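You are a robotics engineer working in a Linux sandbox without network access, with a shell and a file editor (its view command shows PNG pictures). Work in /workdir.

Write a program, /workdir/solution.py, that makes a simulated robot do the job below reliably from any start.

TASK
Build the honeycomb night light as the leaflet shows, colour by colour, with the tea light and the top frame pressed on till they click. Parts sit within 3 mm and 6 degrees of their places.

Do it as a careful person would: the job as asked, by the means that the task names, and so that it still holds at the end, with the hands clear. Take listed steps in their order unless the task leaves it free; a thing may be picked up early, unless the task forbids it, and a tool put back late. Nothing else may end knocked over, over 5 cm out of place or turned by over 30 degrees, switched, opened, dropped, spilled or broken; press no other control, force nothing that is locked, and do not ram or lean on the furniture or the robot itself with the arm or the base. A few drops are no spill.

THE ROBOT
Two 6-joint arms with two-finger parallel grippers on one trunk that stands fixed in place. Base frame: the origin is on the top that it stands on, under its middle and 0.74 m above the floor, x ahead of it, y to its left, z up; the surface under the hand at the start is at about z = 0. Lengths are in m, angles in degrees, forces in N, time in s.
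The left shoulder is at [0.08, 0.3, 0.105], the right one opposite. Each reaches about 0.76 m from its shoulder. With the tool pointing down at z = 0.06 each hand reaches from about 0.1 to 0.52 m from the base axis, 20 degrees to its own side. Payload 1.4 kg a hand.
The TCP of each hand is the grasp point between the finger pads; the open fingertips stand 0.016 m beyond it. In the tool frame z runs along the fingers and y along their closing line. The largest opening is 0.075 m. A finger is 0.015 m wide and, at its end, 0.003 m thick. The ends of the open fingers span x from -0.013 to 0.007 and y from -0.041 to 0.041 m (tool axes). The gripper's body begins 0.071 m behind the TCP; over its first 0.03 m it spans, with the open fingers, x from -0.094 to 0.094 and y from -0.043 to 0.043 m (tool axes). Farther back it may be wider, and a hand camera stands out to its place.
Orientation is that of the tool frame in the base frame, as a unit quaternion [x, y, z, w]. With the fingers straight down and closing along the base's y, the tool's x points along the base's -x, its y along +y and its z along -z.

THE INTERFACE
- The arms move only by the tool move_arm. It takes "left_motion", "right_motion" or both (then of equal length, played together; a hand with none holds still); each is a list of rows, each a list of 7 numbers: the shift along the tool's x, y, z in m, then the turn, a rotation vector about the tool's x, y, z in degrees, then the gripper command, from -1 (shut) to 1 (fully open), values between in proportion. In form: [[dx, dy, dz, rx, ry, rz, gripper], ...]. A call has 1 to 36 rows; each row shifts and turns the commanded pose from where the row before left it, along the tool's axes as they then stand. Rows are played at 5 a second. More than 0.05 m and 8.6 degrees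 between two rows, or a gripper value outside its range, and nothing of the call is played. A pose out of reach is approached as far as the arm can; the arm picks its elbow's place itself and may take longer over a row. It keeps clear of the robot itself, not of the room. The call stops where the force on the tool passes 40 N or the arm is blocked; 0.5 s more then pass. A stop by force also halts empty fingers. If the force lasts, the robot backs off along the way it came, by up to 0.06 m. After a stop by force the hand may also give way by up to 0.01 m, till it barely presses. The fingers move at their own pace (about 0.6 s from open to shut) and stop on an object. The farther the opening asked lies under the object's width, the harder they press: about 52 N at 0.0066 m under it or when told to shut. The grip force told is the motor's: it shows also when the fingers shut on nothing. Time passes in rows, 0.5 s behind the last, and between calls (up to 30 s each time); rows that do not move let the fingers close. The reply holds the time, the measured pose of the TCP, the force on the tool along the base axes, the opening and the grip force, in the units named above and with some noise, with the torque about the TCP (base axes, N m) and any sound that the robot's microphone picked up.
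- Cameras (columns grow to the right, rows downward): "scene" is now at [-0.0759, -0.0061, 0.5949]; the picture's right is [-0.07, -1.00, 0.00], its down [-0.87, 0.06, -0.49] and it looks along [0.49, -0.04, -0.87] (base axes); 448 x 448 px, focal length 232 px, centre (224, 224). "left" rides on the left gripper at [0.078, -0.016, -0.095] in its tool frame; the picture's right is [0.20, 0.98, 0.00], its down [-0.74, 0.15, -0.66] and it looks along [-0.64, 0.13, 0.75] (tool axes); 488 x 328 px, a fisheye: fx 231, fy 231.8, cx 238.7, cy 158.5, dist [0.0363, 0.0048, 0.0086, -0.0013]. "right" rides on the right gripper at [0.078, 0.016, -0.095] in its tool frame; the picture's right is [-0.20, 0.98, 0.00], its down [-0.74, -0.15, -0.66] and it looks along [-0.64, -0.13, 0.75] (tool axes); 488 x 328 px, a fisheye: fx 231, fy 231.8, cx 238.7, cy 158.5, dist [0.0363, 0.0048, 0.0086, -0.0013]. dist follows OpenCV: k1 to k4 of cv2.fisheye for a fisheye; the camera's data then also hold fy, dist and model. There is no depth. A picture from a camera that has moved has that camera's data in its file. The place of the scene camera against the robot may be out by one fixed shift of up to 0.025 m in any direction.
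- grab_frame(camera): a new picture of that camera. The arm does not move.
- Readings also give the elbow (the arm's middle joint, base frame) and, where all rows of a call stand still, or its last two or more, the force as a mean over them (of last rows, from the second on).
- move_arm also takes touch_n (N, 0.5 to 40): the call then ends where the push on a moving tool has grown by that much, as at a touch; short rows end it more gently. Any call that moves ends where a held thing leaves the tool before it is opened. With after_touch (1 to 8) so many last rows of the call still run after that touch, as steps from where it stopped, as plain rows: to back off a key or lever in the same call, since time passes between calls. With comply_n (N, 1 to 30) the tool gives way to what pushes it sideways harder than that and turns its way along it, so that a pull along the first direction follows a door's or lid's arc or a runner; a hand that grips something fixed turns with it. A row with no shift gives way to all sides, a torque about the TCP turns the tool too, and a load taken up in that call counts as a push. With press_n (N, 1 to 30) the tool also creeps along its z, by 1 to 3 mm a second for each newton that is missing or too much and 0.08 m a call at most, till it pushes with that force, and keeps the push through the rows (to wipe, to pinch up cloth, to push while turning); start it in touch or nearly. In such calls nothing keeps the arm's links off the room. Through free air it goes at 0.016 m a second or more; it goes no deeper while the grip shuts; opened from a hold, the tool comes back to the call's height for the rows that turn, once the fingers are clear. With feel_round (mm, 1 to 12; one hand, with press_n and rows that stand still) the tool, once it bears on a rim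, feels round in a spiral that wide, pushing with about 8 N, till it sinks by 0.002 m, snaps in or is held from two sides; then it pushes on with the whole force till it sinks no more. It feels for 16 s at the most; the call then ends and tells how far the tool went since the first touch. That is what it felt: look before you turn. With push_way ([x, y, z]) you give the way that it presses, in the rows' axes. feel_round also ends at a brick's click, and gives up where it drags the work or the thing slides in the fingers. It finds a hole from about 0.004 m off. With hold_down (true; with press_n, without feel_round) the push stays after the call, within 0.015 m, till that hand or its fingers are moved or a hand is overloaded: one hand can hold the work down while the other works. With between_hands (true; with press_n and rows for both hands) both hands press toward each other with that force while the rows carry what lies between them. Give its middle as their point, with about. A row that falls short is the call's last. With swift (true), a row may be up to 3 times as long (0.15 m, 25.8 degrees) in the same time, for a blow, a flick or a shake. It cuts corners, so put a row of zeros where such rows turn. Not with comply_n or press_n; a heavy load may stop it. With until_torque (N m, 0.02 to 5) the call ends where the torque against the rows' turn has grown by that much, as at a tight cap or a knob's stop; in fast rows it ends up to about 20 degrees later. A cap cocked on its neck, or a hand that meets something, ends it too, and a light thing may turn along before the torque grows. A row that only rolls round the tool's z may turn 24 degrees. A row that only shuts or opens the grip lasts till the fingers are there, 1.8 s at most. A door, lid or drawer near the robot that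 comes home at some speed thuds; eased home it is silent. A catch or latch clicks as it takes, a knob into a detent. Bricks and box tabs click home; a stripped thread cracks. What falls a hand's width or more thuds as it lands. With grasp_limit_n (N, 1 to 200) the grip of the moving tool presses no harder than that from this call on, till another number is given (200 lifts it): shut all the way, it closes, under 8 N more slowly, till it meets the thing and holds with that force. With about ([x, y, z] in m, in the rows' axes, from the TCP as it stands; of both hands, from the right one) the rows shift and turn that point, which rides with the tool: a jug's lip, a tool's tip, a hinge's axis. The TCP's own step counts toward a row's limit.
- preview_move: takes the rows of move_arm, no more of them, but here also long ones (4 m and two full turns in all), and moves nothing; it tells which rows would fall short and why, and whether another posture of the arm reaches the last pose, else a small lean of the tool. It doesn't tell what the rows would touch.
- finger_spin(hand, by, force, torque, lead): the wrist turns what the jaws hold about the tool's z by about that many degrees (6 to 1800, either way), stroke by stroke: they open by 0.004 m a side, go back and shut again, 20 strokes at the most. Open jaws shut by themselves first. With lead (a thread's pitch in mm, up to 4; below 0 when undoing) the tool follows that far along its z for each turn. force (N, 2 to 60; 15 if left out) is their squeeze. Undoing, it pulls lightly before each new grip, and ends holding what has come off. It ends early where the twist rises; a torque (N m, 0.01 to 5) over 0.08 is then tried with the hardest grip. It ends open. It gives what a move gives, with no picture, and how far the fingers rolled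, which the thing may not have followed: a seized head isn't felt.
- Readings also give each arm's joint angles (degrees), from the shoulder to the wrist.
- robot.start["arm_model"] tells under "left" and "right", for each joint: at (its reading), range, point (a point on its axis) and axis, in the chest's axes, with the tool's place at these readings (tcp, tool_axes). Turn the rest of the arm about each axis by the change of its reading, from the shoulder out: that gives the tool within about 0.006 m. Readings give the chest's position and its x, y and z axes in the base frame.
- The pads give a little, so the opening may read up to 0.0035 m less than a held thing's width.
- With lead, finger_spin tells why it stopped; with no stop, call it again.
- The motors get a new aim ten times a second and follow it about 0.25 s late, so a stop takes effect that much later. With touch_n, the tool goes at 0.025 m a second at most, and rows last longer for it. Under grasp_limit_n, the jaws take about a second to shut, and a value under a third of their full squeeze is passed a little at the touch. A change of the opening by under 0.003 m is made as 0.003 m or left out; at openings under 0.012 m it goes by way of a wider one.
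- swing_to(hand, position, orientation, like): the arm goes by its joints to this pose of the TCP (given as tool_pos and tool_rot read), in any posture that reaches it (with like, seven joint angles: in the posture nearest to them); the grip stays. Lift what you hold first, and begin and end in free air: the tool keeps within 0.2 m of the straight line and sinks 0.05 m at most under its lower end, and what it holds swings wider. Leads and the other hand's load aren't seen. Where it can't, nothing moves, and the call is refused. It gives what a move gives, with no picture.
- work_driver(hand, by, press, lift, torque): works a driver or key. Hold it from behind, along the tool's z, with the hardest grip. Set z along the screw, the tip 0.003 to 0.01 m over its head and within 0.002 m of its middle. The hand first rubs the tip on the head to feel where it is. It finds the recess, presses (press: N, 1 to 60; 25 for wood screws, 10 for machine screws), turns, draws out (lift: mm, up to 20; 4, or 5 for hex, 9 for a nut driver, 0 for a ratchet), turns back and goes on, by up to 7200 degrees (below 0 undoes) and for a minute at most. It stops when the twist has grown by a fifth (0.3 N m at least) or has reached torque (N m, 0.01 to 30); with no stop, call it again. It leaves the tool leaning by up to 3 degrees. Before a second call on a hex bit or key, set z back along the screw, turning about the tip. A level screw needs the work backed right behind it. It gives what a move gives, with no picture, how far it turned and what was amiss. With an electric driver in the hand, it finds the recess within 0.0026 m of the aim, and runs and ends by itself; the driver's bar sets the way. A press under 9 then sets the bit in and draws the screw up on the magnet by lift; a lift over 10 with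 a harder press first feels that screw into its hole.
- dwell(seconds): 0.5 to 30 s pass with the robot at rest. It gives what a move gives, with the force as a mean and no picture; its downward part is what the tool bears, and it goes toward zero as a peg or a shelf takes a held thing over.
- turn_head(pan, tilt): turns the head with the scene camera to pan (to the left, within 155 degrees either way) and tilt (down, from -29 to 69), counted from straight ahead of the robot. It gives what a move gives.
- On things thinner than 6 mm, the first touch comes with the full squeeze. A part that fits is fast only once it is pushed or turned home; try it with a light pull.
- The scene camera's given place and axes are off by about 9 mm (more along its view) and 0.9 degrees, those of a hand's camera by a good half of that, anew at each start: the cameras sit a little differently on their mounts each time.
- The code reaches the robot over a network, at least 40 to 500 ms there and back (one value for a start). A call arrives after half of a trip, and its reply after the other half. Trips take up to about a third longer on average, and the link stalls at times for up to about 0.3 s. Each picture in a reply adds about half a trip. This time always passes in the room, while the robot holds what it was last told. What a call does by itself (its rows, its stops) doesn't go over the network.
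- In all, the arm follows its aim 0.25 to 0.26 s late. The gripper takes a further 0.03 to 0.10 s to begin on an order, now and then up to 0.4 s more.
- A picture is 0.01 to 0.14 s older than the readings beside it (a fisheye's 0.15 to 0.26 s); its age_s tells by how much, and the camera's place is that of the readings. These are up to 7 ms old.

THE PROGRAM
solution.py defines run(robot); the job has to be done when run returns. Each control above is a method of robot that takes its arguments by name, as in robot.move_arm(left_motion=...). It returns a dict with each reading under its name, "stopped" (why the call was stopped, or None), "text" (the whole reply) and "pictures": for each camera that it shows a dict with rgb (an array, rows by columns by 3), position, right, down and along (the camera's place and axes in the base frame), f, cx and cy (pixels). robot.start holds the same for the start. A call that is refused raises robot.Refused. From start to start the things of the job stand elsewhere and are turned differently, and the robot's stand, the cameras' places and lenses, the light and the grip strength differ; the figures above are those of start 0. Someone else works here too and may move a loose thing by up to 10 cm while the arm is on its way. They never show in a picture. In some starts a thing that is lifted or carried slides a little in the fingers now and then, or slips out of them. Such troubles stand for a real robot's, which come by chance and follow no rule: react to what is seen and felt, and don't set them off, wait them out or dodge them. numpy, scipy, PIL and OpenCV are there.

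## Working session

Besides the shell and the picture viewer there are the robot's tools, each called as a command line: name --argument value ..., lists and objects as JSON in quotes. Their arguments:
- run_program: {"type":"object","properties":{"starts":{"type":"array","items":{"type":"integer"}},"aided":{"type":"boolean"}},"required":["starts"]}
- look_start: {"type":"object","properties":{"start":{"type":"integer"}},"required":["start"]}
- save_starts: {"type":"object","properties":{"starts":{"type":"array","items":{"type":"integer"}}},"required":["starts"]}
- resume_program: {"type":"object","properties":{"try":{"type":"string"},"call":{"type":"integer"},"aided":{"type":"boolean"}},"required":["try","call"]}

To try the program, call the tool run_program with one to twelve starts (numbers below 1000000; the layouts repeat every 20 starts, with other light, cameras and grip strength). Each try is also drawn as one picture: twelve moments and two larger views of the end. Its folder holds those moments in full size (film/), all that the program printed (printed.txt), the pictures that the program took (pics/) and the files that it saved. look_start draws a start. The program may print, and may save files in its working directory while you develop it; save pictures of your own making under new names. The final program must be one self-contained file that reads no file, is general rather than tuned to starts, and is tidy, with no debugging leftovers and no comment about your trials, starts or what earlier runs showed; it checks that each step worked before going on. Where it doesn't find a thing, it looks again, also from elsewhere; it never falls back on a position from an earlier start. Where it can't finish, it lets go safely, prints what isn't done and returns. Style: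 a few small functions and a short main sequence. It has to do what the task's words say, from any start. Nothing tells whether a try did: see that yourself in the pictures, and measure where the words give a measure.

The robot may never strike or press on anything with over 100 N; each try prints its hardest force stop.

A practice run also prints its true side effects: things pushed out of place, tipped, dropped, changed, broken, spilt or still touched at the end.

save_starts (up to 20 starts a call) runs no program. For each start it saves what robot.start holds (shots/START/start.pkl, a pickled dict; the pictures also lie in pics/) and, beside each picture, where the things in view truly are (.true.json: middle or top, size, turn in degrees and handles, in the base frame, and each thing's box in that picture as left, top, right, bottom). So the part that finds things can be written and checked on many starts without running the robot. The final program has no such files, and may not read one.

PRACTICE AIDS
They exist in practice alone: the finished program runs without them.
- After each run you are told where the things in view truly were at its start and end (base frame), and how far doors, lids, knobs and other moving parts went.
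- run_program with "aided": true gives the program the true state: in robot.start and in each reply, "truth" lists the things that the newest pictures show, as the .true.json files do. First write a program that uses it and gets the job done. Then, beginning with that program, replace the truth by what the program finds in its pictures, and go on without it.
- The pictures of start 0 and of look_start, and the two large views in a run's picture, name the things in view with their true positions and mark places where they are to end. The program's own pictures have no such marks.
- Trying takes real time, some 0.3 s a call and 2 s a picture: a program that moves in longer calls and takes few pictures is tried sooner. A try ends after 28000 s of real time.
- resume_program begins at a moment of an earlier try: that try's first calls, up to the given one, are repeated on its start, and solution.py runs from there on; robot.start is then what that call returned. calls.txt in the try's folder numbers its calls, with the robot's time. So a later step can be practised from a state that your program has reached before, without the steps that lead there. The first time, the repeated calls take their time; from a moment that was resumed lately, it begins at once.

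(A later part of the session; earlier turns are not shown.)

```bash
cd /workdir && cat src/d_job.py
```

```text
# ---------------------------------------------------------------- finding things

class Bench:
    """The two arms, and the plate with all that is built on it."""

    def __init__(self, robot):
        self.robot = robot
        self.arms = [Arm(robot, "left"), Arm(robot, "right")]
        self.from_base = pose(z=-BOARD_TOP)
        self.plate = self.home = None
        self.filled = []

    def scene(self):
        for arm in self.arms:
            arm.park()
        picture = self.robot.grab_frame(camera="scene")["pictures"]["scene"]
        return View(picture, self.from_base @ camera_pose(picture))

    def built(self, kind):
        """What is not to be taken for a loose part of this kind."""
        if kind == "light":
            return [self.plate]
        return [Part(kind, self.plate.pose @ seat) for name, seat in self.filled if name == kind]

    @property
    def clicked(self):
        return any(arm.clicked for arm in self.arms)

    def fill(self, kind, seat):
        self.filled.append((kind, seat))
        self.plate.shape.add_shape(SHAPES[kind], seat)


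def find(view, kind, near, blockers, built=()):
    """The nearest part of this kind that a hand's picture shows, or None."""
    parts = [part for _, part in spot(view, kind, near, (170, 170), built) if part.pose[0, 3] < FAR_EDGE]
    for part in sorted(parts, key=lambda part: apart(part.pose, near)):
        place, share = measure(view, part, blockers)
        if share < 0.85 and kind != "plate":
            fallen, better = measure(view, part, blockers, fallen=True)
            place, share = max((place, share), (fallen, better - 0.1), key=lambda result: result[1])
        if share > 0.6:
            return Part(kind, place)
    return None


def rough_plate(bench):
    """Where the scene camera shows the plate; the head turns if it does not show it at once."""
    for pan in (0, 25, -25, 0):
        spots = spot(bench.scene(), "plate", pose(330), (250, 450))
        if spots and spots[0][0] > 0.55:
            return spots[0][1].pose
        bench.robot.turn_head(pan=pan, tilt=60)
    raise Trouble("the plate is not to be seen")


def survey(bench):
    """Finds the plate with both hands, and lets each arm learn its errors along the board."""
    rough = rough_plate(bench)
    for arm in bench.arms:
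        arm.find_fingertips()
        arm.board, seen = arm.board @ rough, None
        for turn in (0, 40, -35):
            arm.go(arm.outward(pose()) @ pose(rz=turn * arm.side) @ pose(-40, 0, 110, ry=-20), pace=38)
            view = arm.look()
            seen = view.sure and find(view, "plate", pose(), [arm.fingers]) or seen
        if not seen:
            raise Trouble(f"the {arm.name} camera does not show the plate")
        bench.plate = bench.plate or Part("plate", seen.pose, plate_shape())
        arm.cell = pose(*GRID * np.round((seen.pose - bench.plate.pose)[:2, 3] / GRID))
        for x, y in ((30, 150), (10, 270)):
            arm.go(pose(x, y * arm.side, CLEAR_HEIGHT, ry=-10), pace=38)
            arm.look()
        D(arm.name, "errors", arm.errors)
        arm.park()
    bench.home = bench.plate.pose
    turn = heading(rough) + np.mean([arm.errors[5] for arm in bench.arms])
    bench.from_base = pose(*bench.home[:2, 3], rz=-turn) @ pose(*-rough[:2, 3], -BOARD_TOP)


def search(bench, kind, count, closely):
    """Rough places of loose parts: from the scene camera, or else from the hands' cameras."""
    plate, built = bench.plate, bench.built(kind)
    spots = spot(bench.scene(), kind, pose(FAR_EDGE - 200), (200, 480), built)
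    D("scene", kind, [(round(float(score), 2), part.pose[:2, 3].round().tolist()) for score, part in spots])
    if spots and spots[0][0] > 0.55 and not closely:
        return [part for score, part in spots[:count] if score > 0.55]
    sweep = [pose(x, y) for y in (320, 180, 40, -40, -180, -320) for x in (-100, 40)]
    for place in [part.pose for _, part in spots[:2]] + sweep:
        arm, other = sorted(bench.arms, key=lambda arm: apart(arm.parking(), place))
        other.park()
        arm.go(arm.outward(at_height(place, CLEAR_HEIGHT + 10)), pace=38)
        part = find(arm.look(), kind, place, [arm.fingers, plate], built)
        if part:
            arm.park()
            return [part]
    raise Trouble(f"no {kind} part is to be seen")


# ---------------------------------------------------------------- choosing a grip

def on_edge(part):
    return part.kind in LAYERS and part.pose[2, 1] > 0.85


def width(part):
    return 2 * LIGHT_RADIUS if part.kind == "light" else BAR_HEIGHT if on_edge(part) else 2 * BAR_RADIUS


def entry_height(kind):
    return RING_TOP if kind == "light" else DOWEL_TOP


def grips(part):
    """Upright poses of the hand in the part's frame; the tips stay above the blocks it lies on."""
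    if part.kind == "light":
        return [pose(z=10.5, rz=turn) for turn in range(0, 360, 30)]
    middles = [hexagon_side(k) for k in (0, 2, 4)] if part.kind == "frame" else [pose()]
    if on_edge(part):
        middles = [pose(0, -3, BAR_HEIGHT / 2, rx=-90)]
    return [middle @ pose(z=2, rz=turn) for middle in middles for turn in (0, 180)]


def above_ground(part, grip):
    """The grip, drawn back along the fingers till their open tips clear the board or table."""
    tips = moved(part.pose @ grip, lattice([7, width(part) / 2 + 7, 0], [99, 99, 1]))
    ground = -BOARD_THICKNESS if part.pose[2, 3] < -BOARD_THICKNESS / 2 else 0
    return grip @ pose(z=max(0, ground + 0.5 - tips[:, 2].min()))


def plans(arm, part, seat, plate):
    """Ways for this arm to take the part and set it on the seat: cost, grip, turned seat."""
    period = 30 if part.kind == "light" else part.shape.period
    for upright, turn in itertools.product(grips(part), range(0, 360, period)):
        turned = seat @ pose(rz=turn)
        goal = plate.pose @ turned
        stops = [pose(z=10) @ part.pose]
        if not on_edge(part):
            stops += [goal, at_height(goal, entry_height(part.kind) + 5)]
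        spin = max(abs(arm.joints(stop @ upright)[5]) for stop in stops[:2])
        if spin > 125 or part.kind == "light" and round(heading(turned @ upright)) % 60:
            continue
        for lean in sorted(range(-20, 38, 3), key=lambda lean: abs(lean - 7)):
            grip = above_ground(part, upright @ pose(ry=-lean))
            if min(leeway(arm.joints(stop @ grip)) for stop in stops) > 1:
                yield abs(lean - 7) + (spin / 40) ** 2, grip, turned
                break


def choose(bench, parts, seats):
    """Shares the parts out among the seats so that no hand leans much, and gives the first move."""
    costs = np.array([[[min((plan[0] for plan in plans(arm, part, seat, bench.plate)), default=99)
                        for arm in bench.arms] for seat in seats] for part in parts])
    i, j = min(zip(*linear_sum_assignment(costs.min(2) ** 2)), key=lambda pair: costs[pair].min())
    D("costs", costs.min(2).round().tolist(), i, j)
    return bench.arms[costs[i, j].argmin()], parts[i], j


def crowding(view, part, grip, opening):
    """Share of the fingertips' landing places where the picture shows something else."""
    busy = ((view.hsv[..., 2] > 1.6) | (view.hsv[..., 1] > 0.4)) * view.uncovered([part])
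    patch = lattice([8, 2, 0], [2, 1, 1]) + [0, opening / 2 + 2.5, 4]
    points = moved(part.pose @ grip, np.vstack([patch, patch * [1, -1, 1]]))
    return sample(busy, view.project(points), cv2.INTER_NEAREST).mean()


def best_plan(arm, part, seat, plate, view=None):
    """The grip, the turned seat and the opening that cost least."""
    ways = [(cost + (15 - room) / 3 + (40 * crowding(view, part, grip, width(part) + room) if view else 0),
             grip, turned, width(part) + room)
            for cost, grip, turned in plans(arm, part, seat, plate) for room in (15, 8)]
    if not ways:
        raise Trouble(f"the {arm.name} arm cannot take the {part.kind} part to its place")
    return min(ways, key=lambda way: way[0])[1:]


# ---------------------------------------------------------------- handling

def track(view, part, blockers, spread, reach):
    """Measures a part anew; it counts as tilted or slid only if the picture clearly shows that."""
    place, share = view.fit(part, blockers, spread, reach)
    kept = share
    for wider in (None, (9, 2, 6, 0, 15, 3)):
        trial = Part(part.kind, place)
        trial.pose, _ = view.fit(trial, blockers, LOOSE, wider)
        loose, better = view.fit(trial, blockers, LOOSE)
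        D("    track %.2f %.2f" % (kept, better), twist(inv(place) @ loose))
        if better > share + 0.07:
            place, share = loose, better
        if share > 0.7:
            break
    if share < 0.45:
        raise Trouble(f"the {part.kind} part is not where it should be")
    part.pose = place


def pick(bench, arm, hint, seat):
    """Grips a part and gives its seat, turned to suit that grip."""
    plate = bench.plate
    grip, _, arm.opening = best_plan(arm, hint, seat, plate)
    above = at_height(hint.pose @ grip, 65 if apart(hint.pose, plate.pose) > 110 else CLEAR_HEIGHT)
    arm.go(at_height(above, CLEAR_HEIGHT), above, pace=38)
    view = arm.look()
    part = find(view, hint.kind, hint.pose, [arm.fingers, plate], bench.built(hint.kind))
    if not part or apart(part.pose, hint.pose) > 45:
        raise Trouble(f"the {hint.kind} part is not where it was seen")
    arm.grip, turned, arm.opening = best_plan(arm, part, seat, plate, view)
    D("plan", arm.name, "lean %.0f" % -np.degrees(np.arcsin(-arm.grip[2, 0])), arm.opening, "heading %.0f %.0f" % (heading(part.pose @ arm.grip), heading(turned @ arm.grip)))
    hand = part.pose @ arm.grip
    arm.go(at_height(hand, above[2, 3]), hand @ pose(z=22), pace=15)
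    close_on(arm, part, plate)
    if on_edge(part):
        lay_flat(arm, plate)
        raise Trouble(f"the {part.kind} bar stood on its edge")
    return turned


def close_on(arm, part, plate):
    """Brings the open fingers down round the part, shuts them and measures the grip."""
    lever = 0 if part.kind == "light" else 20
    track(arm.look(), part, [arm.fingers, plate], RESTING, (3, 3, 0, 0, 0, 0))
    arm.hover(part.pose, 2)
    track(arm.look(), part, [arm.fingers, plate], RESTING, (3, 3, 0, 0, 0, 0))
    arm.steer(part.pose, lever, 1.2)
    if arm.offset(part.pose, lever) > 3.5:
        raise Trouble(f"the fingers do not line up with the {part.kind} part")
    arm.dip((part.pose @ arm.grip)[2, 3])
    arm.open_to(0)
    if abs(arm.gap + 1 - width(part)) > 3:
        raise Trouble(f"the grip missed the {part.kind} part")
    track(arm.look(), part, [arm.fingers, plate], [5, 5, 0.1, 1, 0.1, 5], (4, 4, 0, 0, 0, 3))
    D("  closed gap %.1f" % arm.gap, twist(inv(arm.grip) @ inv(part.pose) @ arm.hand))
    arm.held, arm.grip, arm.source = part, inv(part.pose) @ arm.hand, part.pose


def lay_flat(arm, plate):
    """Leans a bar that is held by its faces over, away from the plate, and lets it settle."""
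    away = np.sign((inv(arm.hand) @ plate.pose)[1, 3])
    hands = [pose(z=6) @ arm.hand @ pose(rx=45 * side) for side in (away, -away)]
    arm.go(pose(z=6) @ arm.hand, max(hands, key=lambda hand: min(0, leeway(arm.joints(hand)))), pace=5)
    let_go(arm)


def follow_plate(view, plate, blockers):
    """Measures the loose plate anew, searching ever wider if it has been moved."""
    for shift, turn in ((3, 2), (24, 8), (105, 14)):
        place, share = view.fit(plate, blockers, RESTING, (shift, shift, 0, 0, 0, turn))
        D("    plate %.2f" % share, twist(place)[[0, 1, 5]])
        if share > 0.45:
            plate.pose = place
            return
    raise Trouble("the plate is not where it was")


def watch(arm, plate):
    """Measures the held part and the plate anew."""
    part = arm.held
    if arm.gap < width(part) - 5:
        raise Trouble(f"the {part.kind} part slipped out")
    view = arm.look()
    part.pose = arm.hand @ inv(arm.grip)
    track(view, part, [arm.fingers, plate], GRIPPED, None)
    arm.grip = inv(part.pose) @ arm.hand
    follow_plate(view, plate, [arm.fingers, part])


def carry(arm, plate, seat):
    over = at_height(plate.pose @ seat, DOWEL_TOP + 15) @ arm.grip
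    way = (arm.hand - plate.pose)[:2, 3]
    edge = pose(*-unit(way) * max(0, norm(way) - 100 - arm.held.shape.radius)) @ arm.hand
    arm.go(pose(z=30) @ arm.hand, at_height(edge, over[2, 3]), over)
    watch(arm, plate)
    D("  over", twist(inv(plate.pose @ seat) @ arm.held.pose))


def line_up(arm, plate, entry, lever):
    """Steers the held part till a new picture shows it right over the entry. Tells if it is."""
    arm.hover(pose(z=-2) @ plate.pose @ entry, 7)
    for tolerance in (0.7, 0.7, 0.7, 0.9, 1.2):
        watch(arm, plate)
        offset = arm.offset(plate.pose @ entry, lever)
        D("  hover %.1f" % offset, twist(inv(plate.pose @ entry) @ arm.held.pose))
        if not tolerance < offset < 10:
            break
        arm.steer(plate.pose @ entry, lever, 0.5)
    return offset <= tolerance


def thread(arm, plate, seat):
    """Starts the held part on its dowels, or into the ring."""
    part, entry = arm.held, at_height(seat, entry_height(arm.held.kind))
    lever, depth = {"light": (0, 0), "frame": (DOWEL_CIRCLE, 3)}.get(part.kind, (DOWEL_CIRCLE / 2, 3))
    for _ in range(4):
        if line_up(arm, plate, entry, lever):
            arm.dip(arm.hand[2, 3] - part.pose[2, 3] + entry[2, 3] - depth - 3)
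            watch(arm, plate)
            D("  dipped", twist(inv(plate.pose @ entry) @ part.pose))
            if part.pose[2, 3] < entry[2, 3] - depth and apart(part.pose, plate.pose @ entry) < 3:
                return
        arm.go(pose(z=10) @ arm.hand)
    raise Trouble(f"the {part.kind} part does not go on")


def let_go(arm):
    arm.held = None
    arm.open_to(arm.gap + 10)
    arm.go(at_height(arm.hand, CLEAR_HEIGHT), pace=12)


def put(bench, arm, seat):
    """Sets the held part on its seat, and edges the loose plate back toward where it stood."""
    plate, kind = bench.plate, arm.held.kind
    carry(arm, plate, seat)
    thread(arm, plate, seat)
    if kind != "light":
        back = np.clip((bench.home - plate.pose)[:2, 3], -2, 2)
        arm.go(pose(*back, 4 if kind == "frame" else 2.5) @ plate.pose @ seat @ arm.grip, pace=5)
    let_go(arm)


def height_over(bench, arm, kind, seat):
    """How far above its seat the hand's camera shows the part; None if it is not there."""
    plate = bench.plate
    view = arm.look()
    part = Part(kind, plate.pose @ seat)
    follow_plate(view, plate, [arm.fingers, part])
    results = []
    for height in np.arange(0, entry_height(kind) - seat[2, 3], 3):
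        part.pose = plate.pose @ seat @ pose(z=height)
        results.append(view.fit(part, [arm.fingers, plate], [0.1, 0.1, 3, 1, 1, 0.3]))
    seen, best = max(results, key=lambda result: result[1])
    D("  seated %.2f" % best, twist(inv(plate.pose @ seat) @ seen), twist(inv(bench.home) @ plate.pose)[[0, 1, 5]])
    return seen[2, 3] - seat[2, 3] if best > 0.5 else None


def press(bench, touches, opening, most):
    """Sets the fingertips on a part and pushes harder and harder, till it clicks."""
    for arm, touch in touches:
        arm.opening, arm.grip = opening, pose()
        arm.go(touch @ pose(z=CLEAR_HEIGHT - touch[2, 3]), pace=38)
        arm.hover(touch, 6)
        arm.look()
        arm.steer(arm.hand_at(arm.nearest_joints(touch)), 0, 1.2)
    for arm, touch in touches:
        arm.dip(touch[2, 3])
    starts, clicked = [(arm, arm.q) for arm, _ in touches], bench.clicked
    for force, (arm, start) in itertools.product(range(4, most + 1, 4), starts):
        arm.push(start, force)
        if bench.clicked and not clicked:
            break
    D("   press", bench.clicked, force, arm.reply[arm.name + "_force"], (arm.hand - arm.hand_at(start))[:3, 3])
    for arm, _ in touches:
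        arm.push(arm.q, 0)
    for arm, touch in touches:
        arm.go(touch @ pose(z=CLEAR_HEIGHT - touch[2, 3]), pace=8)


def press_home(bench, arm, kind, seat, height):
    """One hand presses beside the flame or on a bar; the frame needs both, on opposite links."""
    if kind == "frame":
        top = seat[2, 3] + height + BAR_HEIGHT
        left = bench.plate.pose @ hexagon_side(2, top) @ pose(rz=180) @ pose(rx=-18)
        right = bench.plate.pose @ hexagon_side(5, top - BAR_HEIGHT / 2) @ pose(rx=18)
        arm.park()
        press(bench, list(zip(bench.arms, (left, right))), 3, 32)
    else:
        top, opening, most = (LIGHT_HEIGHT + height, 21, 36) if kind == "light" else (BAR_HEIGHT, 3, 8)
        touch = pose(*(bench.plate.pose @ seat @ pose(z=top))[:3, 3], rz=heading(arm.hand))
        press(bench, [(arm, touch)], opening, most)


def make_fast(bench, arm, kind, seat):
    """Tells whether the part lies on its seat; presses it there if it has to click or hangs."""
    if apart(arm.hand, bench.plate.pose) > 70:
        arm.go(arm.outward(at_height(bench.plate.pose @ seat, CLEAR_HEIGHT)), pace=38)
    for _ in range(3):
        height = height_over(bench, arm, kind, seat)
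        if height is None or height < 2.5 and (kind in LAYERS or bench.clicked):
            return height is not None
        press_home(bench, arm, kind, seat, height)
    raise Trouble(f"the {kind} part does not go home")


def put_back(arm, plate):
    """Sets a held part down where it was taken, unless it is already started on the plate."""
    place = arm.hand @ inv(arm.grip)
    if apart(place, plate.pose) > DOWEL_CIRCLE or place[2, 3] > entry_height(arm.held.kind) - 3:
        source = pose(z=1) @ arm.source @ arm.grip
        arm.go(at_height(arm.hand, CLEAR_HEIGHT), at_height(source, CLEAR_HEIGHT), pose(z=20) @ source, pace=15)
        arm.look()
        arm.go(source, pace=5)


def back_off(bench):
    """Leaves both hands empty and clear of the board."""
    for arm in bench.arms:
        if arm.held and arm.gap > 5:
            put_back(arm, bench.plate)
        if arm.held or arm.hand[2, 3] < CLEAR_HEIGHT - 10:
            let_go(arm)
    for arm in bench.arms:
        arm.park()


def install(bench, kind, seats):
    """Fills one of the seats with a part of this kind, trying again after a trouble."""
    turned = trouble = None
    for arm in bench.arms:
        arm.clicked = False
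    for attempt in range(10):
        try:
            if trouble:
                back_off(bench)
            if turned is None:
                arm, hint, index = choose(bench, search(bench, kind, len(seats), attempt % 3 == 2), seats)
                turned = pick(bench, arm, hint, seats[index])
                put(bench, arm, turned)
            if make_fast(bench, arm, kind, turned):
                bench.fill(kind, seats.pop(index))
                return
            turned, trouble = None, Trouble(f"the {kind} part is not on its place")
        except Trouble as error:
            trouble = error
        D("TROUBLE", trouble)
    raise trouble


def steps():
    yield "light", [pose(z=PLATE_TOP)]
    for layer, colour in enumerate(LAYERS):
        yield colour, [hexagon_side(k, PLATE_TOP + layer * BAR_HEIGHT) for k in range(layer % 2, 6, 2)]
    yield "frame", [pose(z=PLATE_TOP + len(LAYERS) * BAR_HEIGHT)]


def run(robot):
    bench, todo = Bench(robot), list(steps())
    try:
        survey(bench)
        for kind, seats in todo:
            while seats:
                install(bench, kind, seats)
    except (Trouble, robot.Refused) as trouble:
        print(f"Stopped: {trouble}. Not done:", ", ".join(f"{len(seats)} {kind}" for kind, seats in todo if seats))
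    with suppress(Trouble, robot.Refused):
        back_off(bench)
```

```bash
cd /workdir && python3 dev/moves.py 015_start39 | tail -30; tail -60 runs/015_start39/dbg.txt; ls runs/015_start39
```

```text
169 331.0 blue drilled bar [336 -92  36 -31   2] -> [337 -91  32 -31   0]  [[1.0, -2.7, 1.6]]
362 700.6 yellow drilled bar [336 -91  52 -31   0] -> [339 -90  55 -30   1]  [[0.6, -2.3, 2.1]]
362 700.6 blue drilled bar [336 -91  32 -31   0] -> [338 -90  35 -30   1]  [[0.6, -2.3, 2.1]]
364 704.5 yellow drilled bar [339 -90  55 -30   1] -> [345 -99  68 -31   7]  [[3.3, -3.5, -1.2]]
364 704.5 dowelled hexagon plate [362 -49  52 -90   1] -> [369 -59  72 -90   7]  [[3.3, -3.5, -1.2]]
364 704.5 blue drilled bar [338  -8  33  30   1] -> [348 -16  53  29   7]  [[3.3, -3.5, -1.2]]
364 704.5 blue drilled bar [338 -90  35 -30   1] -> [347 -99  48 -31   7]  [[3.3, -3.5, -1.2]]
364 704.5 green drilled bar [314 -49  44 -90   1] -> [323 -58  58 -90   7]  [[3.3, -3.5, -1.2]]
366 721.0 yellow drilled bar [345 -99  68 -31   7] -> [345 -85  55 -29   2]  [[0.2, -0.1, -2.9]]
366 721.0 dowelled hexagon plate [369 -59  72 -90   7] -> [368 -44  54 -89   2]  [[0.2, -0.1, -2.9]]
366 721.0 blue drilled bar [348 -16  53  29   7] -> [343  -3  37  31   2]  [[0.2, -0.1, -2.9]]
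366 721.0 blue drilled bar [347 -99  48 -31   7] -> [344 -85  35 -29   2]  [[0.2, -0.1, -2.9]]
366 721.0 green drilled bar [323 -58  58 -90   7] -> [320 -45  47 -89   2]  [[0.2, -0.1, -2.9]]
368 723.8 dowelled hexagon plate [368 -44  54 -89   2] -> [366 -44  51 -89   1]  [[1.4, -0.4, -1.2]]
368 723.8 blue drilled bar [343  -3  37  31   2] -> [342  -4  32  31   1]  [[1.4, -0.4, -1.2]]
368 723.8 green drilled bar [320 -45  47 -89   2] -> [319 -45  42 -89   1]  [[1.4, -0.4, -1.2]]
369 725.1 red drilled bar [389  -3  66 -29   7] -> [389  -3  62 -29   0]  [[-3.8, 2.7, -1.8]]
442 873.4 yellow drilled bar [341 -86  52 -30   0] -> [352 -45  52  -5   0]  [[0.9, 0.6, -0.4]]
442 873.4 yellow drilled bar [412 -45  52  90   0] -> [399  21  52 115   0]  [[0.9, 0.6, -0.4]]
442 873.4 yellow drilled bar [341  -3  52  30   0] -> [317  29  52  55   0]  [[0.9, 0.6, -0.4]]
442 873.4 dowelled hexagon plate [365 -45  51 -90   0] -> [356   2  51 -65   0]  [[0.9, 0.6, -0.4]]
442 873.4 blue drilled bar [341  -4  32  30   0] -> [318  29  32  55   0]  [[0.9, 0.6, -0.4]]
442 873.4 blue drilled bar [412 -45  32  90   0] -> [399  21  32 115   0]  [[0.9, 0.6, -0.4]]
442 873.4 blue drilled bar [341 -86  32 -30   0] -> [352 -46  32  -5   0]  [[0.9, 0.6, -0.4]]
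442 873.4 green drilled bar [318 -45  42 -90   0] -> [313 -18  42 -65   0]  [[0.9, 0.6, -0.4]]
442 873.4 green drilled bar [388  -4  42 -30   0] -> [361  49  42  -5   0]  [[0.9, 0.6, -0.4]]
442 873.4 green drilled bar [389 -86  42  30   0] -> [395 -26  42  55   0]  [[0.9, 0.6, -0.4]]
442 873.4 red drilled bar [389 -86  62  30   0] -> [395 -26  62  55   0]  [[0.9, 0.6, -0.4]]
442 873.4 red drilled bar [388  -4  62 -30   0] -> [360  49  62  -5   0]  [[0.9, 0.6, -0.4]]
447 887.4 hexagon top frame [ 360 -338   36  -91    6] -> [ 359 -338   32  -91    0]  [[0.3, 0.3, -0.7]]
#418     plate 0.73 [  4.10 -23.74   0.54]
#418   hover 1.4 [-0.57 -1.09  4.77  1.54 -0.53  0.04]
#422     steer 4 [ 0.21  0.24  0.01]
#423     track 0.90 0.87 [ 0.11 -0.07  0.10 -0.52 -0.51 -0.16]
#423     plate 0.70 [  4.06 -23.68   0.57]
#423   hover 0.6 [ 0.29  0.65  4.86  2.07 -0.67  0.02]
#425     track 0.90 0.89 [ 0.05 -0.17  0.06 -0.79 -0.22 -0.15]
#425     plate 0.67 [  4.01 -23.74   0.55]
#425   dipped [-0.36  0.31 -7.41  1.06  0.78 -0.01]
#429     plate 0.70 [  3.11 -23.67   0.61]
#429   seated 0.80 [ 0.03 -0.08  0.41  1.26  0.62  0.04] [ 3.33  5.97  0.90]
#432 scene frame [(0.9, [-2.0, -314.0])]
#432 costs [[0.0]] 0 0
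#434 measure frame [  -0.05 -318.06    8.00   -0.00    0.00   -0.03] [(177, 85), (53, 48), (26, 33), (19, 29)]
#434 plan right lean 7 31.0 heading 30 30
#436     track 0.86 0.86 [ 0.15 -0.04 -0.18  0.00 -0.15 -0.01]
#438     track 0.91 0.91 [ 0.14 -0.04 -0.15 -0.02 -0.13 -0.00]
#438     steer 0 [ 0.05 -0.18 -0.02]
#441     track 0.91 0.94 [-0.21  0.15  0.40  0.30 -0.11  0.08]
#441   closed gap 14.8 [-0.16  0.70  0.18  0.88 -0.10 -0.10]
#443     track 0.08 0.23 [-2.43 -0.88  1.52 -0.06  1.78 -0.19]
#443     track 0.08 0.22 [ -5.05  -2.01  -4.39  -2.08 -14.85  -3.97]
#443 TROUBLE the frame part is not where it should be
#452     plate 0.13 [  1.64 -21.07  -0.09]
#452     plate 0.17 [-16.24   0.55  -7.87]
#452     plate 0.24 [-5.53 23.27 14.34]
#452 TROUBLE the plate is not where it was
#456     plate 0.14 [  5.37 -20.55  -0.84]
#456     plate 0.20 [-7.97 -3.76 -8.65]
#456     plate 0.25 [-5.34 23.64 14.68]
#456 TROUBLE the plate is not where it was
#460     plate 0.17 [  1.34 -20.84  -0.47]
#460     plate 0.18 [-10.43  -1.32  -7.37]
#460     plate 0.23 [-5.12 23.49 15.32]
#460 TROUBLE the plate is not where it was
#464     plate 0.17 [  1.16 -20.58  -0.84]
#464     plate 0.18 [-15.04  -0.21   3.90]
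#464     plate 0.19 [-5.05 21.61 15.48]
#464 TROUBLE the plate is not where it was
#468     plate 0.17 [  0.93 -20.97  -1.11]
#468     plate 0.13 [-8.86 -2.59 -6.87]
#468     plate 0.16 [  1.47  28.61   6.74]
#468 TROUBLE the plate is not where it was
#472     plate 0.11 [  4.29 -22.08  -1.21]
#472     plate 0.16 [-10.37  -1.61  -7.15]
#472     plate 0.25 [-5.40 23.42 14.16]
#472 TROUBLE the plate is not where it was
#476     plate 0.16 [  1.00 -20.70  -1.06]
#476     plate 0.17 [-8.71 -3.74 -5.49]
#476     plate 0.22 [-6.20 22.93 15.26]
#476 TROUBLE the plate is not where it was
#480     plate 0.13 [ -0.21 -21.05  -2.61]
#480     plate 0.18 [ 0.93 -3.26  8.26]
#480     plate 0.22 [-6.32 22.81 15.30]
#480 TROUBLE the plate is not where it was
#484     plate 0.12 [  0.65 -23.14   3.03]
#484     plate 0.15 [-10.49  -1.39  -8.11]
#484     plate 0.19 [-5.84 23.12  2.37]
#484 TROUBLE the plate is not where it was
#487 end real 1507s cpu 157s
calls.txt
dbg.txt
film
film.png
log.pkl
pics
printed.txt
solution.py
views.pkl
```

```bash
cd /workdir && grep -E "TROUBLE|TEXT" runs/015_*/dbg.txt | cut -c1-260 | head -50; cat dev/hooks.py dev/devtail.py
```

```text
runs/015_start20/dbg.txt:#67 TEXT 132.6 ['heard: snap']
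runs/015_start20/dbg.txt:#423 TEXT 760.0 ['heard: snap']
runs/015_start22/dbg.txt:#67 TEXT 134.7 ['heard: snap']
runs/015_start22/dbg.txt:#434 TEXT 748.8 ['heard: snap']
runs/015_start23/dbg.txt:#69 TEXT 116.5 ['heard: snap']
runs/015_start23/dbg.txt:#447 TEXT 668.1 ['heard: snap']
runs/015_start24/dbg.txt:#67 TEXT 129.5 ['heard: snap']
runs/015_start24/dbg.txt:#442 TEXT 762.8 ['heard: snap']
runs/015_start25/dbg.txt:#64 TEXT 117.2 ['heard: snap']
runs/015_start25/dbg.txt:#431 TEXT 689.7 ['heard: snap']
runs/015_start27/dbg.txt:#66 TEXT 121.3 ['heard: snap']
runs/015_start27/dbg.txt:#433 TEXT 700.0 ['heard: snap']
runs/015_start31/dbg.txt:#67 TEXT 119.0 ['heard: snap']
runs/015_start31/dbg.txt:#411 TEXT 667.5 ['heard: snap']
runs/015_start32/dbg.txt:#71 TEXT 137.1 ['heard: snap']
runs/015_start32/dbg.txt:#422 TEXT 739.7 ['heard: snap']
runs/015_start34/dbg.txt:#68 TEXT 123.3 ['heard: snap']
runs/015_start34/dbg.txt:#427 TEXT 700.5 ['heard: snap']
runs/015_start37/dbg.txt:#73 TEXT 130.7 ['heard: snap']
runs/015_start37/dbg.txt:#401 TEXT 672.1 ['stopped in row 10 (right hand): the held thing left the tool; the commanded pose is now the measured one']
runs/015_start37/dbg.txt:#401 TROUBLE the right arm stopped: stopped in row 10 (right hand): the held thing left the tool; the commanded pose is now the measured one
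runs/015_start37/dbg.txt:#407 TROUBLE the frame part is not on its place
runs/015_start37/dbg.txt:#464 TEXT 786.0 ['heard: snap']
runs/015_start38/dbg.txt:#74 TEXT 127.7 ['heard: snap']
runs/015_start38/dbg.txt:#436 TEXT 684.9 ['heard: snap']
runs/015_start39/dbg.txt:#77 TEXT 160.7 ['heard: snap']
runs/015_start39/dbg.txt:#352 TROUBLE the red part is not on its place
runs/015_start39/dbg.txt:#365 TROUBLE the plate is not where it was
runs/015_start39/dbg.txt:#443 TROUBLE the frame part is not where it should be
runs/015_start39/dbg.txt:#452 TROUBLE the plate is not where it was
runs/015_start39/dbg.txt:#456 TROUBLE the plate is not where it was
runs/015_start39/dbg.txt:#460 TROUBLE the plate is not where it was
runs/015_start39/dbg.txt:#464 TROUBLE the plate is not where it was
runs/015_start39/dbg.txt:#468 TROUBLE the plate is not where it was
runs/015_start39/dbg.txt:#472 TROUBLE the plate is not where it was
runs/015_start39/dbg.txt:#476 TROUBLE the plate is not where it was
runs/015_start39/dbg.txt:#480 TROUBLE the plate is not where it was
runs/015_start39/dbg.txt:#484 TROUBLE the plate is not where it was
"""Development wrapper: logging, overlays, experiments."""
import numpy as np, cv2, pickle, os, time, traceback, sys
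from base import Logged
np.set_printoptions(precision=2,suppress=True,linewidth=170,floatmode='fixed',sign=' ')
class NS:
    def __init__(s,g): s.__dict__=g
def wrap(g):
    S=NS(g);inner=g.get('run')
    def run(robot):
        R=Logged(robot);views=[];dbg=open('dbg.txt','w')
        def D(*a):
            print('#%d'%(len(R.log)-1),*a,file=dbg,flush=True)
        g['D']=D
        def after(r):
            if 'clock' not in r: return
            x=[l for l in r['text'].split('\n') if not l.startswith(('left_','right_','clock','chest','head pan','left joints allow','right joints allow'))]
            if x or r['stopped']: D('TEXT',r['clock'],x)
        R.after=after
        vinit=S.View.__init__;vsnap=S.View.snap
        def init(v,p,c):
            vinit(v,p,c);v.rec=dict(call=len(R.log)-1,sets=[]);views.append(v.rec)
        def snap(v,place,points,tangents,*a,**k):
            out=vsnap(v,place,points,tangents,*a,**k)
            v.rec['sets'].append((v.project(S.moved(out[0],points)).astype(np.float32),out[1],k.get('lines',False)))
            return out
        S.View.__init__=init;S.View.snap=snap
        vfit=S.View.fit
        def fit(v,part,blockers,*a,**k):
            before=part.pose.copy();out=vfit(v,part,blockers,*a,**k)
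            v.rec.setdefault('fits',[]).append(dict(kind=part.kind,before=before,out=out,camera=v.camera.copy(),a=a,k=k,blockers=[(b.kind,b.pose.copy()) for b in blockers if b is not part]))
            return out
        S.View.fit=fit
        look=S.Arm.look
        def lk(a,*x,**k):
            before=a.hand;v=look(a,*x,**k);v.rec.update(camera=v.camera.copy(),hand=a.hand,q=a.q,errors=a.errors,slack=a.slack,cell=a.cell,knowledge=a.knowledge,gap=a.gap,arm=a.name,sure=v.sure,board=a.board,mount=a.mount,before=before)
            d=a.hand[:3,3]-before[:3,3]
            if not v.sure or np.abs(d).max()>3.5: D('look',a.name,v.sure,'jump',d)
            return v
        S.Arm.look=lk
        t=time.time()
        try:
            if os.path.exists('/workdir/dev/exp.py'):
                import exp;exp.run(S,R,D)
            else: inner(R)
        except BaseException:
            traceback.print_exc(file=dbg);print("CRASH")
        finally:
            R.grab_frame(camera='scene')
            D('end real %.0fs cpu %.0fs'%(time.time()-t,time.process_time()))
            R.save();pickle.dump(views,open('views.pkl','wb'))
    return run

def restore(S,R,run,call):
    """Arms and plate as they were in an earlier run."""
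    L=pickle.load(open(f'/workdir/runs/{run}/log.pkl','rb'));V=[v for v in pickle.load(open(f'/workdir/runs/{run}/views.pkl','rb')) if v['call']<=call]
    now=R.start;R.start=L[0][2];arms=[S.Arm(R,n) for n in ('left','right')];R.start=now
    for a in arms:
        C=a.command@S.TCP
        for n,k,r in L[1:call+1]:
            for row in k.get(a.name+'_motion',[]): C=C@S.pose(*np.array(row[:6])*[1000,1000,1000,1,1,1]);a.opening=37.5*(row[6]+1)
        a.command=C@np.linalg.inv(S.TCP);a.read(now);mine=[v for v in V if v.get('arm')==a.name];v=mine[-1]
        [setattr(a,k,v[k]) for k in ('board','mount','errors','slack','cell','knowledge')]
    pl=[f for v in V for f in v.get('fits',[]) if f['kind']=='plate'][-1]['out'][0]
    return arms,S.Part('plate',pl,S.plate_shape())


# ---- development wrapper
import sys as _sys
_sys.path.insert(0, '/workdir/dev')
import hooks as _hooks
run = _hooks.wrap(globals())
```

```bash
cd /workdir && awk -F'[# ]' '$2>=318 && $2<=400' runs/015_start39/dbg.txt | cut -c1-170; python3 dev/moves.py 015_start39 325 372 held | cut -c1-150
```

```text
#319     plate 0.80 [ -1.16 -29.16  -0.35]
#319   seated 0.87 [ 0.02 -0.06 -0.56  0.73 -0.11 -0.15] [-0.92  0.46 -0.06]
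#322 scene red [(0.98, [-58.0, 92.0]), (0.97, [-58.0, -156.0]), (0.96, [48.0, 190.0])]
#322 costs [[1.0, 1.0, 2.0], [9.0, 1.0, 0.0], [0.0, 1.0, 99.0]] 2 0
#324 measure red [ 51.98 195.00   7.00   0.00   0.00  -0.17] [(52, 100), (20, 63)]
#324 plan left lean 7 31.0 heading -0 -30
#326     track 0.96 0.93 [ 0.06  0.13 -0.17  0.64  0.21  0.11]
#328     track 0.93 0.91 [-0.07  0.05  0.05  0.51  0.23  0.06]
#330     steer 2 [ 0.57  0.04  0.07]
#333     track 0.76 0.86 [ 0.00  0.03  0.04  0.11 -0.15 -0.05]
#333   closed gap 14.8 [ 0.01 -0.67 -1.50 -0.64  0.58 -0.29]
#335     track 0.89 0.84 [ 0.03 -0.04 -0.04 -0.01 -0.13 -0.08]
#335     plate 0.82 [ -1.32 -29.24  -0.64]
#335   over [ 3.81 -1.41 36.41  0.10 -0.84  0.50]
#337     track 0.80 0.69 [ 0.38  0.03 -0.57 -0.81 -0.34 -0.16]
#337     plate 0.80 [ -1.33 -29.34  -0.56]
#337   hover 2.9 [ 2.18 -2.18  5.18 -0.33 -0.74 -0.07]
#340     steer 3 [ 0.32 -0.07  0.04]
#341     track 0.78 0.75 [ 0.39 -0.02 -0.03 -0.80 -0.93 -0.07]
#341     plate 0.82 [ -1.34 -29.26  -0.64]
#341   hover 0.7 [ 0.93 -0.14  5.71  0.25 -0.60  0.03]
#345     steer 4 [ 0.04 -0.10 -0.00]
#346     track 0.82 0.79 [ 0.12 -0.01 -0.08 -0.26 -0.21  0.00]
#346     plate 0.80 [ -1.41 -29.28  -0.63]
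#346   hover 0.3 [ 0.31 -0.31  4.94  0.20 -0.46  0.02]
#348     track 0.69 0.73 [-0.44 -0.10  0.56  0.81  0.56  0.03]
#348     track 0.69 0.73 [-0.44 -0.10  0.56  0.81  0.56  0.03]
#348     plate 0.81 [ -1.46 -29.46  -0.58]
#348   dipped [ -0.33   0.19 -10.54   0.69   1.56  -0.01]
#352 look left True jump [-3.03  3.89 -4.93]
#352     plate 0.56 [ -1.75 -31.32  -0.03]
#352   seated 0.44 [ 0.01 -0.01  9.01  0.15  1.35 -0.29] [-1.49 -1.70  0.26]
#352 TROUBLE the red part is not on its place
#355 scene red [(0.97, [-58.0, 92.0]), (0.96, [-58.0, -156.0]), (0.89, [46.0, 14.0])]
#355 costs [[1.0, 1.0, 2.0], [6.0, 1.0, 0.0], [0.0, 1.0, 2.0]] 2 0
#357 look left True jump [ 0.60 -4.06  4.60]
#357 measure red [ 34.00   8.00   7.00   0.00   0.00 -30.00] [(0, 0), (0, 0)]
#357 measure red [ 27.78   8.68  31.22  -8.46   4.45 -30.34] [(33, 72), (31, 95), (30, 96), (26, 90)]
#357 plan left lean 7 31.0 heading -30 -30
#359 look left True jump [ 3.72  0.67  1.31]
#359     track 0.69 0.69 [-1.48 -0.37  1.88  0.33  1.12  0.27]
#359     track 0.69 0.69 [-1.59 -0.44  2.02  0.12  1.20  0.29]
#361     track 0.47 0.57 [-2.28 -0.85  2.59 -0.07  1.66  0.56]
#361     track 0.47 0.63 [-8.37 -0.41  2.70  3.52 -4.04 -1.08]
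#361     steer 0 [ 0.56  0.62 -0.01]
#363     track 0.34 0.44 [-3.12 -0.97  3.02 -0.09  2.19  0.87]
#363     track 0.34 0.60 [-5.95 -0.38  1.65  0.86 -6.24 -1.56]
#363   closed gap 15.2 [ 8.03 -0.66 -8.31 -0.83  2.29 -0.67]
#365     track 0.60 0.66 [ 0.01 -0.14  0.07 -0.18 -0.24 -0.39]
#365     track 0.60 0.66 [ 0.01 -0.14  0.07 -0.18 -0.24 -0.39]
#365     plate 0.23 [  0.15 -29.51   1.21]
#365     plate 0.21 [ 20.75 -38.99  -6.54]
#365     plate 0.19 [ 20.62 -38.69  -8.28]
#365 TROUBLE the plate is not where it was
#374     plate 0.22 [ -0.24 -27.04  -0.77]
#374     plate 0.77 [  4.64 -23.10   0.78]
#374   seated 0.65 [ 0.00 -0.05 -0.48  0.68 -0.55  0.00] [ 4.86  6.55  1.07]
#377 scene red [(0.98, [-58.0, 92.0]), (0.97, [-58.0, -156.0])]
#377 costs [[1.0, 2.0], [1.0, 0.0]] 1 1
#379 measure red [ -58.12 -155.01    7.00   -0.00    0.00   -0.06] [(46, 96), (24, 69)]
#379 plan right lean 7 31.0 heading -0 30
#381     track 1.00 0.97 [ 0.65 -0.18 -0.95 -0.15 -0.52  0.06]
#383     track 0.99 0.98 [ 0.37 -0.30 -0.56 -1.19 -0.20  0.06]
#384     steer 1 [-0.06 -0.50  0.03]
#387     track 0.97 0.93 [ 0.37 -0.20 -0.53 -0.39 -0.31 -0.05]
#387   closed gap 14.8 [-0.46  0.41 -0.18  0.08  0.30 -0.08]
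#389     track 0.98 0.95 [ 0.20 -0.13 -0.24 -0.42 -0.27  0.04]
#389     plate 0.81 [  4.42 -23.36   1.10]
#389   over [ 0.43 -1.31 40.47 -0.16 -0.71 -0.74]
#391     track 0.98 0.95 [ 0.05 -0.19 -0.18 -1.01 -0.05  0.03]
#391     plate 0.83 [  4.45 -23.34   1.04]
#391   hover 1.6 [ 1.70  0.55  3.34 -0.19 -1.18  0.10]
#395     steer 4 [-0.25 -0.17  0.02]
#396     track 0.97 0.93 [ 0.13 -0.12 -0.23 -0.50 -0.17  0.05]
#396     plate 0.83 [  4.45 -23.36   1.05]
#396   hover 0.3 [-0.05  0.13  3.60 -0.32 -0.81  0.11]
#398     track 0.93 0.89 [-0.35 -0.08  0.42 -1.04  0.29 -0.06]
#398     plate 0.84 [  4.42 -23.32   1.02]
#398   dipped [-0.53  0.05 -6.67 -0.37  0.72  0.13]
== /workdir/runs/015_start39
334 651.2 red drilled bar [415 174  31   0   0] -> [387 -13  99 -31   1] held [[2.6, -3.0, 0.7]]
336 654.3 red drilled bar [387 -13  99 -31   1] -> [385 -12  92 -31   1] held [[3.6, -2.9, 1.2]]
347 668.9 red drilled bar [385 -10  92 -31   1] -> [385  -9  77 -31   2] held [[0.7, -0.1, -0.5]]
349 672.5 red drilled bar [385  -9  77 -31   2] -> [384  -9  64 -31   1] held [[1.1, -2.2, 0.1]]
362 700.6 red drilled bar [384  -9  62 -31   0] -> [385  -7  63 -30   8] held [[0.6, -2.3, 2.1]]
362 700.6 yellow drilled bar [336 -91  52 -31   0] -> [339 -90  55 -30   1]  [[0.6, -2.3, 2.1]]
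362 700.6 green drilled bar [383 -91  42  29   0] -> [386 -90  44  30   1] held [[0.6, -2.3, 2.1]]
362 700.6 blue drilled bar [336 -91  32 -31   0] -> [338 -90  35 -30   1]  [[0.6, -2.3, 2.1]]
364 704.5 battery tea light [ 362  -49   48 -156    1] -> [ 369  -59   67 -157    7] held [[3.3, -3.5, -1.2]]
364 704.5 red drilled bar [385  -7  63 -30   8] -> [391 -19  89 -31   4] held [[3.3, -3.5, -1.2]]
364 704.5 yellow drilled bar [339 -90  55 -30   1] -> [345 -99  68 -31   7]  [[3.3, -3.5, -1.2]]
364 704.5 yellow drilled bar [409 -49  53  91   1] -> [416 -60  78  90   7] held [[3.3, -3.5, -1.2]]
364 704.5 yellow drilled bar [338  -7  53  30   2] -> [346 -17  73  29   7] held [[3.3, -3.5, -1.2]]
364 704.5 green drilled bar [314 -49  44 -90   1] -> [323 -58  58 -90   7]  [[3.3, -3.5, -1.2]]
364 704.5 green drilled bar [385  -8  42 -30   2] -> [394 -18  68 -31   7] held [[3.3, -3.5, -1.2]]
364 704.5 green drilled bar [386 -90  44  30   1] -> [ 393 -100   63   29    7] held [[3.3, -3.5, -1.2]]
364 704.5 blue drilled bar [338  -8  33  30   1] -> [348 -16  53  29   7]  [[3.3, -3.5, -1.2]]
364 704.5 blue drilled bar [409 -49  33  90   1] -> [418 -59  58  90   7] held [[3.3, -3.5, -1.2]]
364 704.5 blue drilled bar [338 -90  35 -30   1] -> [347 -99  48 -31   7]  [[3.3, -3.5, -1.2]]
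364 704.5 dowelled hexagon plate [362 -49  52 -90   1] -> [369 -59  72 -90   7]  [[3.3, -3.5, -1.2]]
366 721.0 battery tea light [ 369  -59   67 -157    7] -> [ 368  -44   50 -156    2] held [[0.2, -0.1, -2.9]]
366 721.0 red drilled bar [391 -19  89 -31   4] -> [391  -3  69 -29   7] held [[0.2, -0.1, -2.9]]
366 721.0 yellow drilled bar [345 -99  68 -31   7] -> [345 -85  55 -29   2]  [[0.2, -0.1, -2.9]]
366 721.0 yellow drilled bar [416 -60  78  90   7] -> [415 -44  54  91   2] held [[0.2, -0.1, -2.9]]
366 721.0 yellow drilled bar [346 -17  73  29   7] -> [344  -3  57  30   2] held [[0.2, -0.1, -2.9]]
366 721.0 green drilled bar [323 -58  58 -90   7] -> [320 -45  47 -89   2]  [[0.2, -0.1, -2.9]]
366 721.0 green drilled bar [394 -18  68 -31   7] -> [391  -3  46 -29   2] held [[0.2, -0.1, -2.9]]
366 721.0 green drilled bar [ 393 -100   63   29    7] -> [392 -85  44  30   2] held [[0.2, -0.1, -2.9]]
366 721.0 blue drilled bar [348 -16  53  29   7] -> [343  -3  37  31   2]  [[0.2, -0.1, -2.9]]
366 721.0 blue drilled bar [418 -59  58  90   7] -> [415 -43  34  91   2] held [[0.2, -0.1, -2.9]]
366 721.0 blue drilled bar [347 -99  48 -31   7] -> [344 -85  35 -29   2]  [[0.2, -0.1, -2.9]]
366 721.0 dowelled hexagon plate [369 -59  72 -90   7] -> [368 -44  54 -89   2]  [[0.2, -0.1, -2.9]]
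368 723.8 battery tea light [ 368  -44   50 -156    2] -> [ 366  -44   47 -156    1] held [[1.4, -0.4, -1.2]]
368 723.8 red drilled bar [391  -3  69 -29   7] -> [389  -3  66 -29   7] held [[1.4, -0.4, -1.2]]
368 723.8 yellow drilled bar [344  -3  57  30   2] -> [342  -3  52  30   1] held [[1.4, -0.4, -1.2]]
368 723.8 green drilled bar [320 -45  47 -89   2] -> [319 -45  42 -89   1]  [[1.4, -0.4, -1.2]]
368 723.8 green drilled bar [391  -3  46 -29   2] -> [389  -3  42 -29   1] held [[1.4, -0.4, -1.2]]
368 723.8 blue drilled bar [343  -3  37  31   2] -> [342  -4  32  31   1]  [[1.4, -0.4, -1.2]]
368 723.8 dowelled hexagon plate [368 -44  54 -89   2] -> [366 -44  51 -89   1]  [[1.4, -0.4, -1.2]]
369 725.1 red drilled bar [389  -3  66 -29   7] -> [389  -3  62 -29   0]  [[-3.8, 2.7, -1.8]]
```

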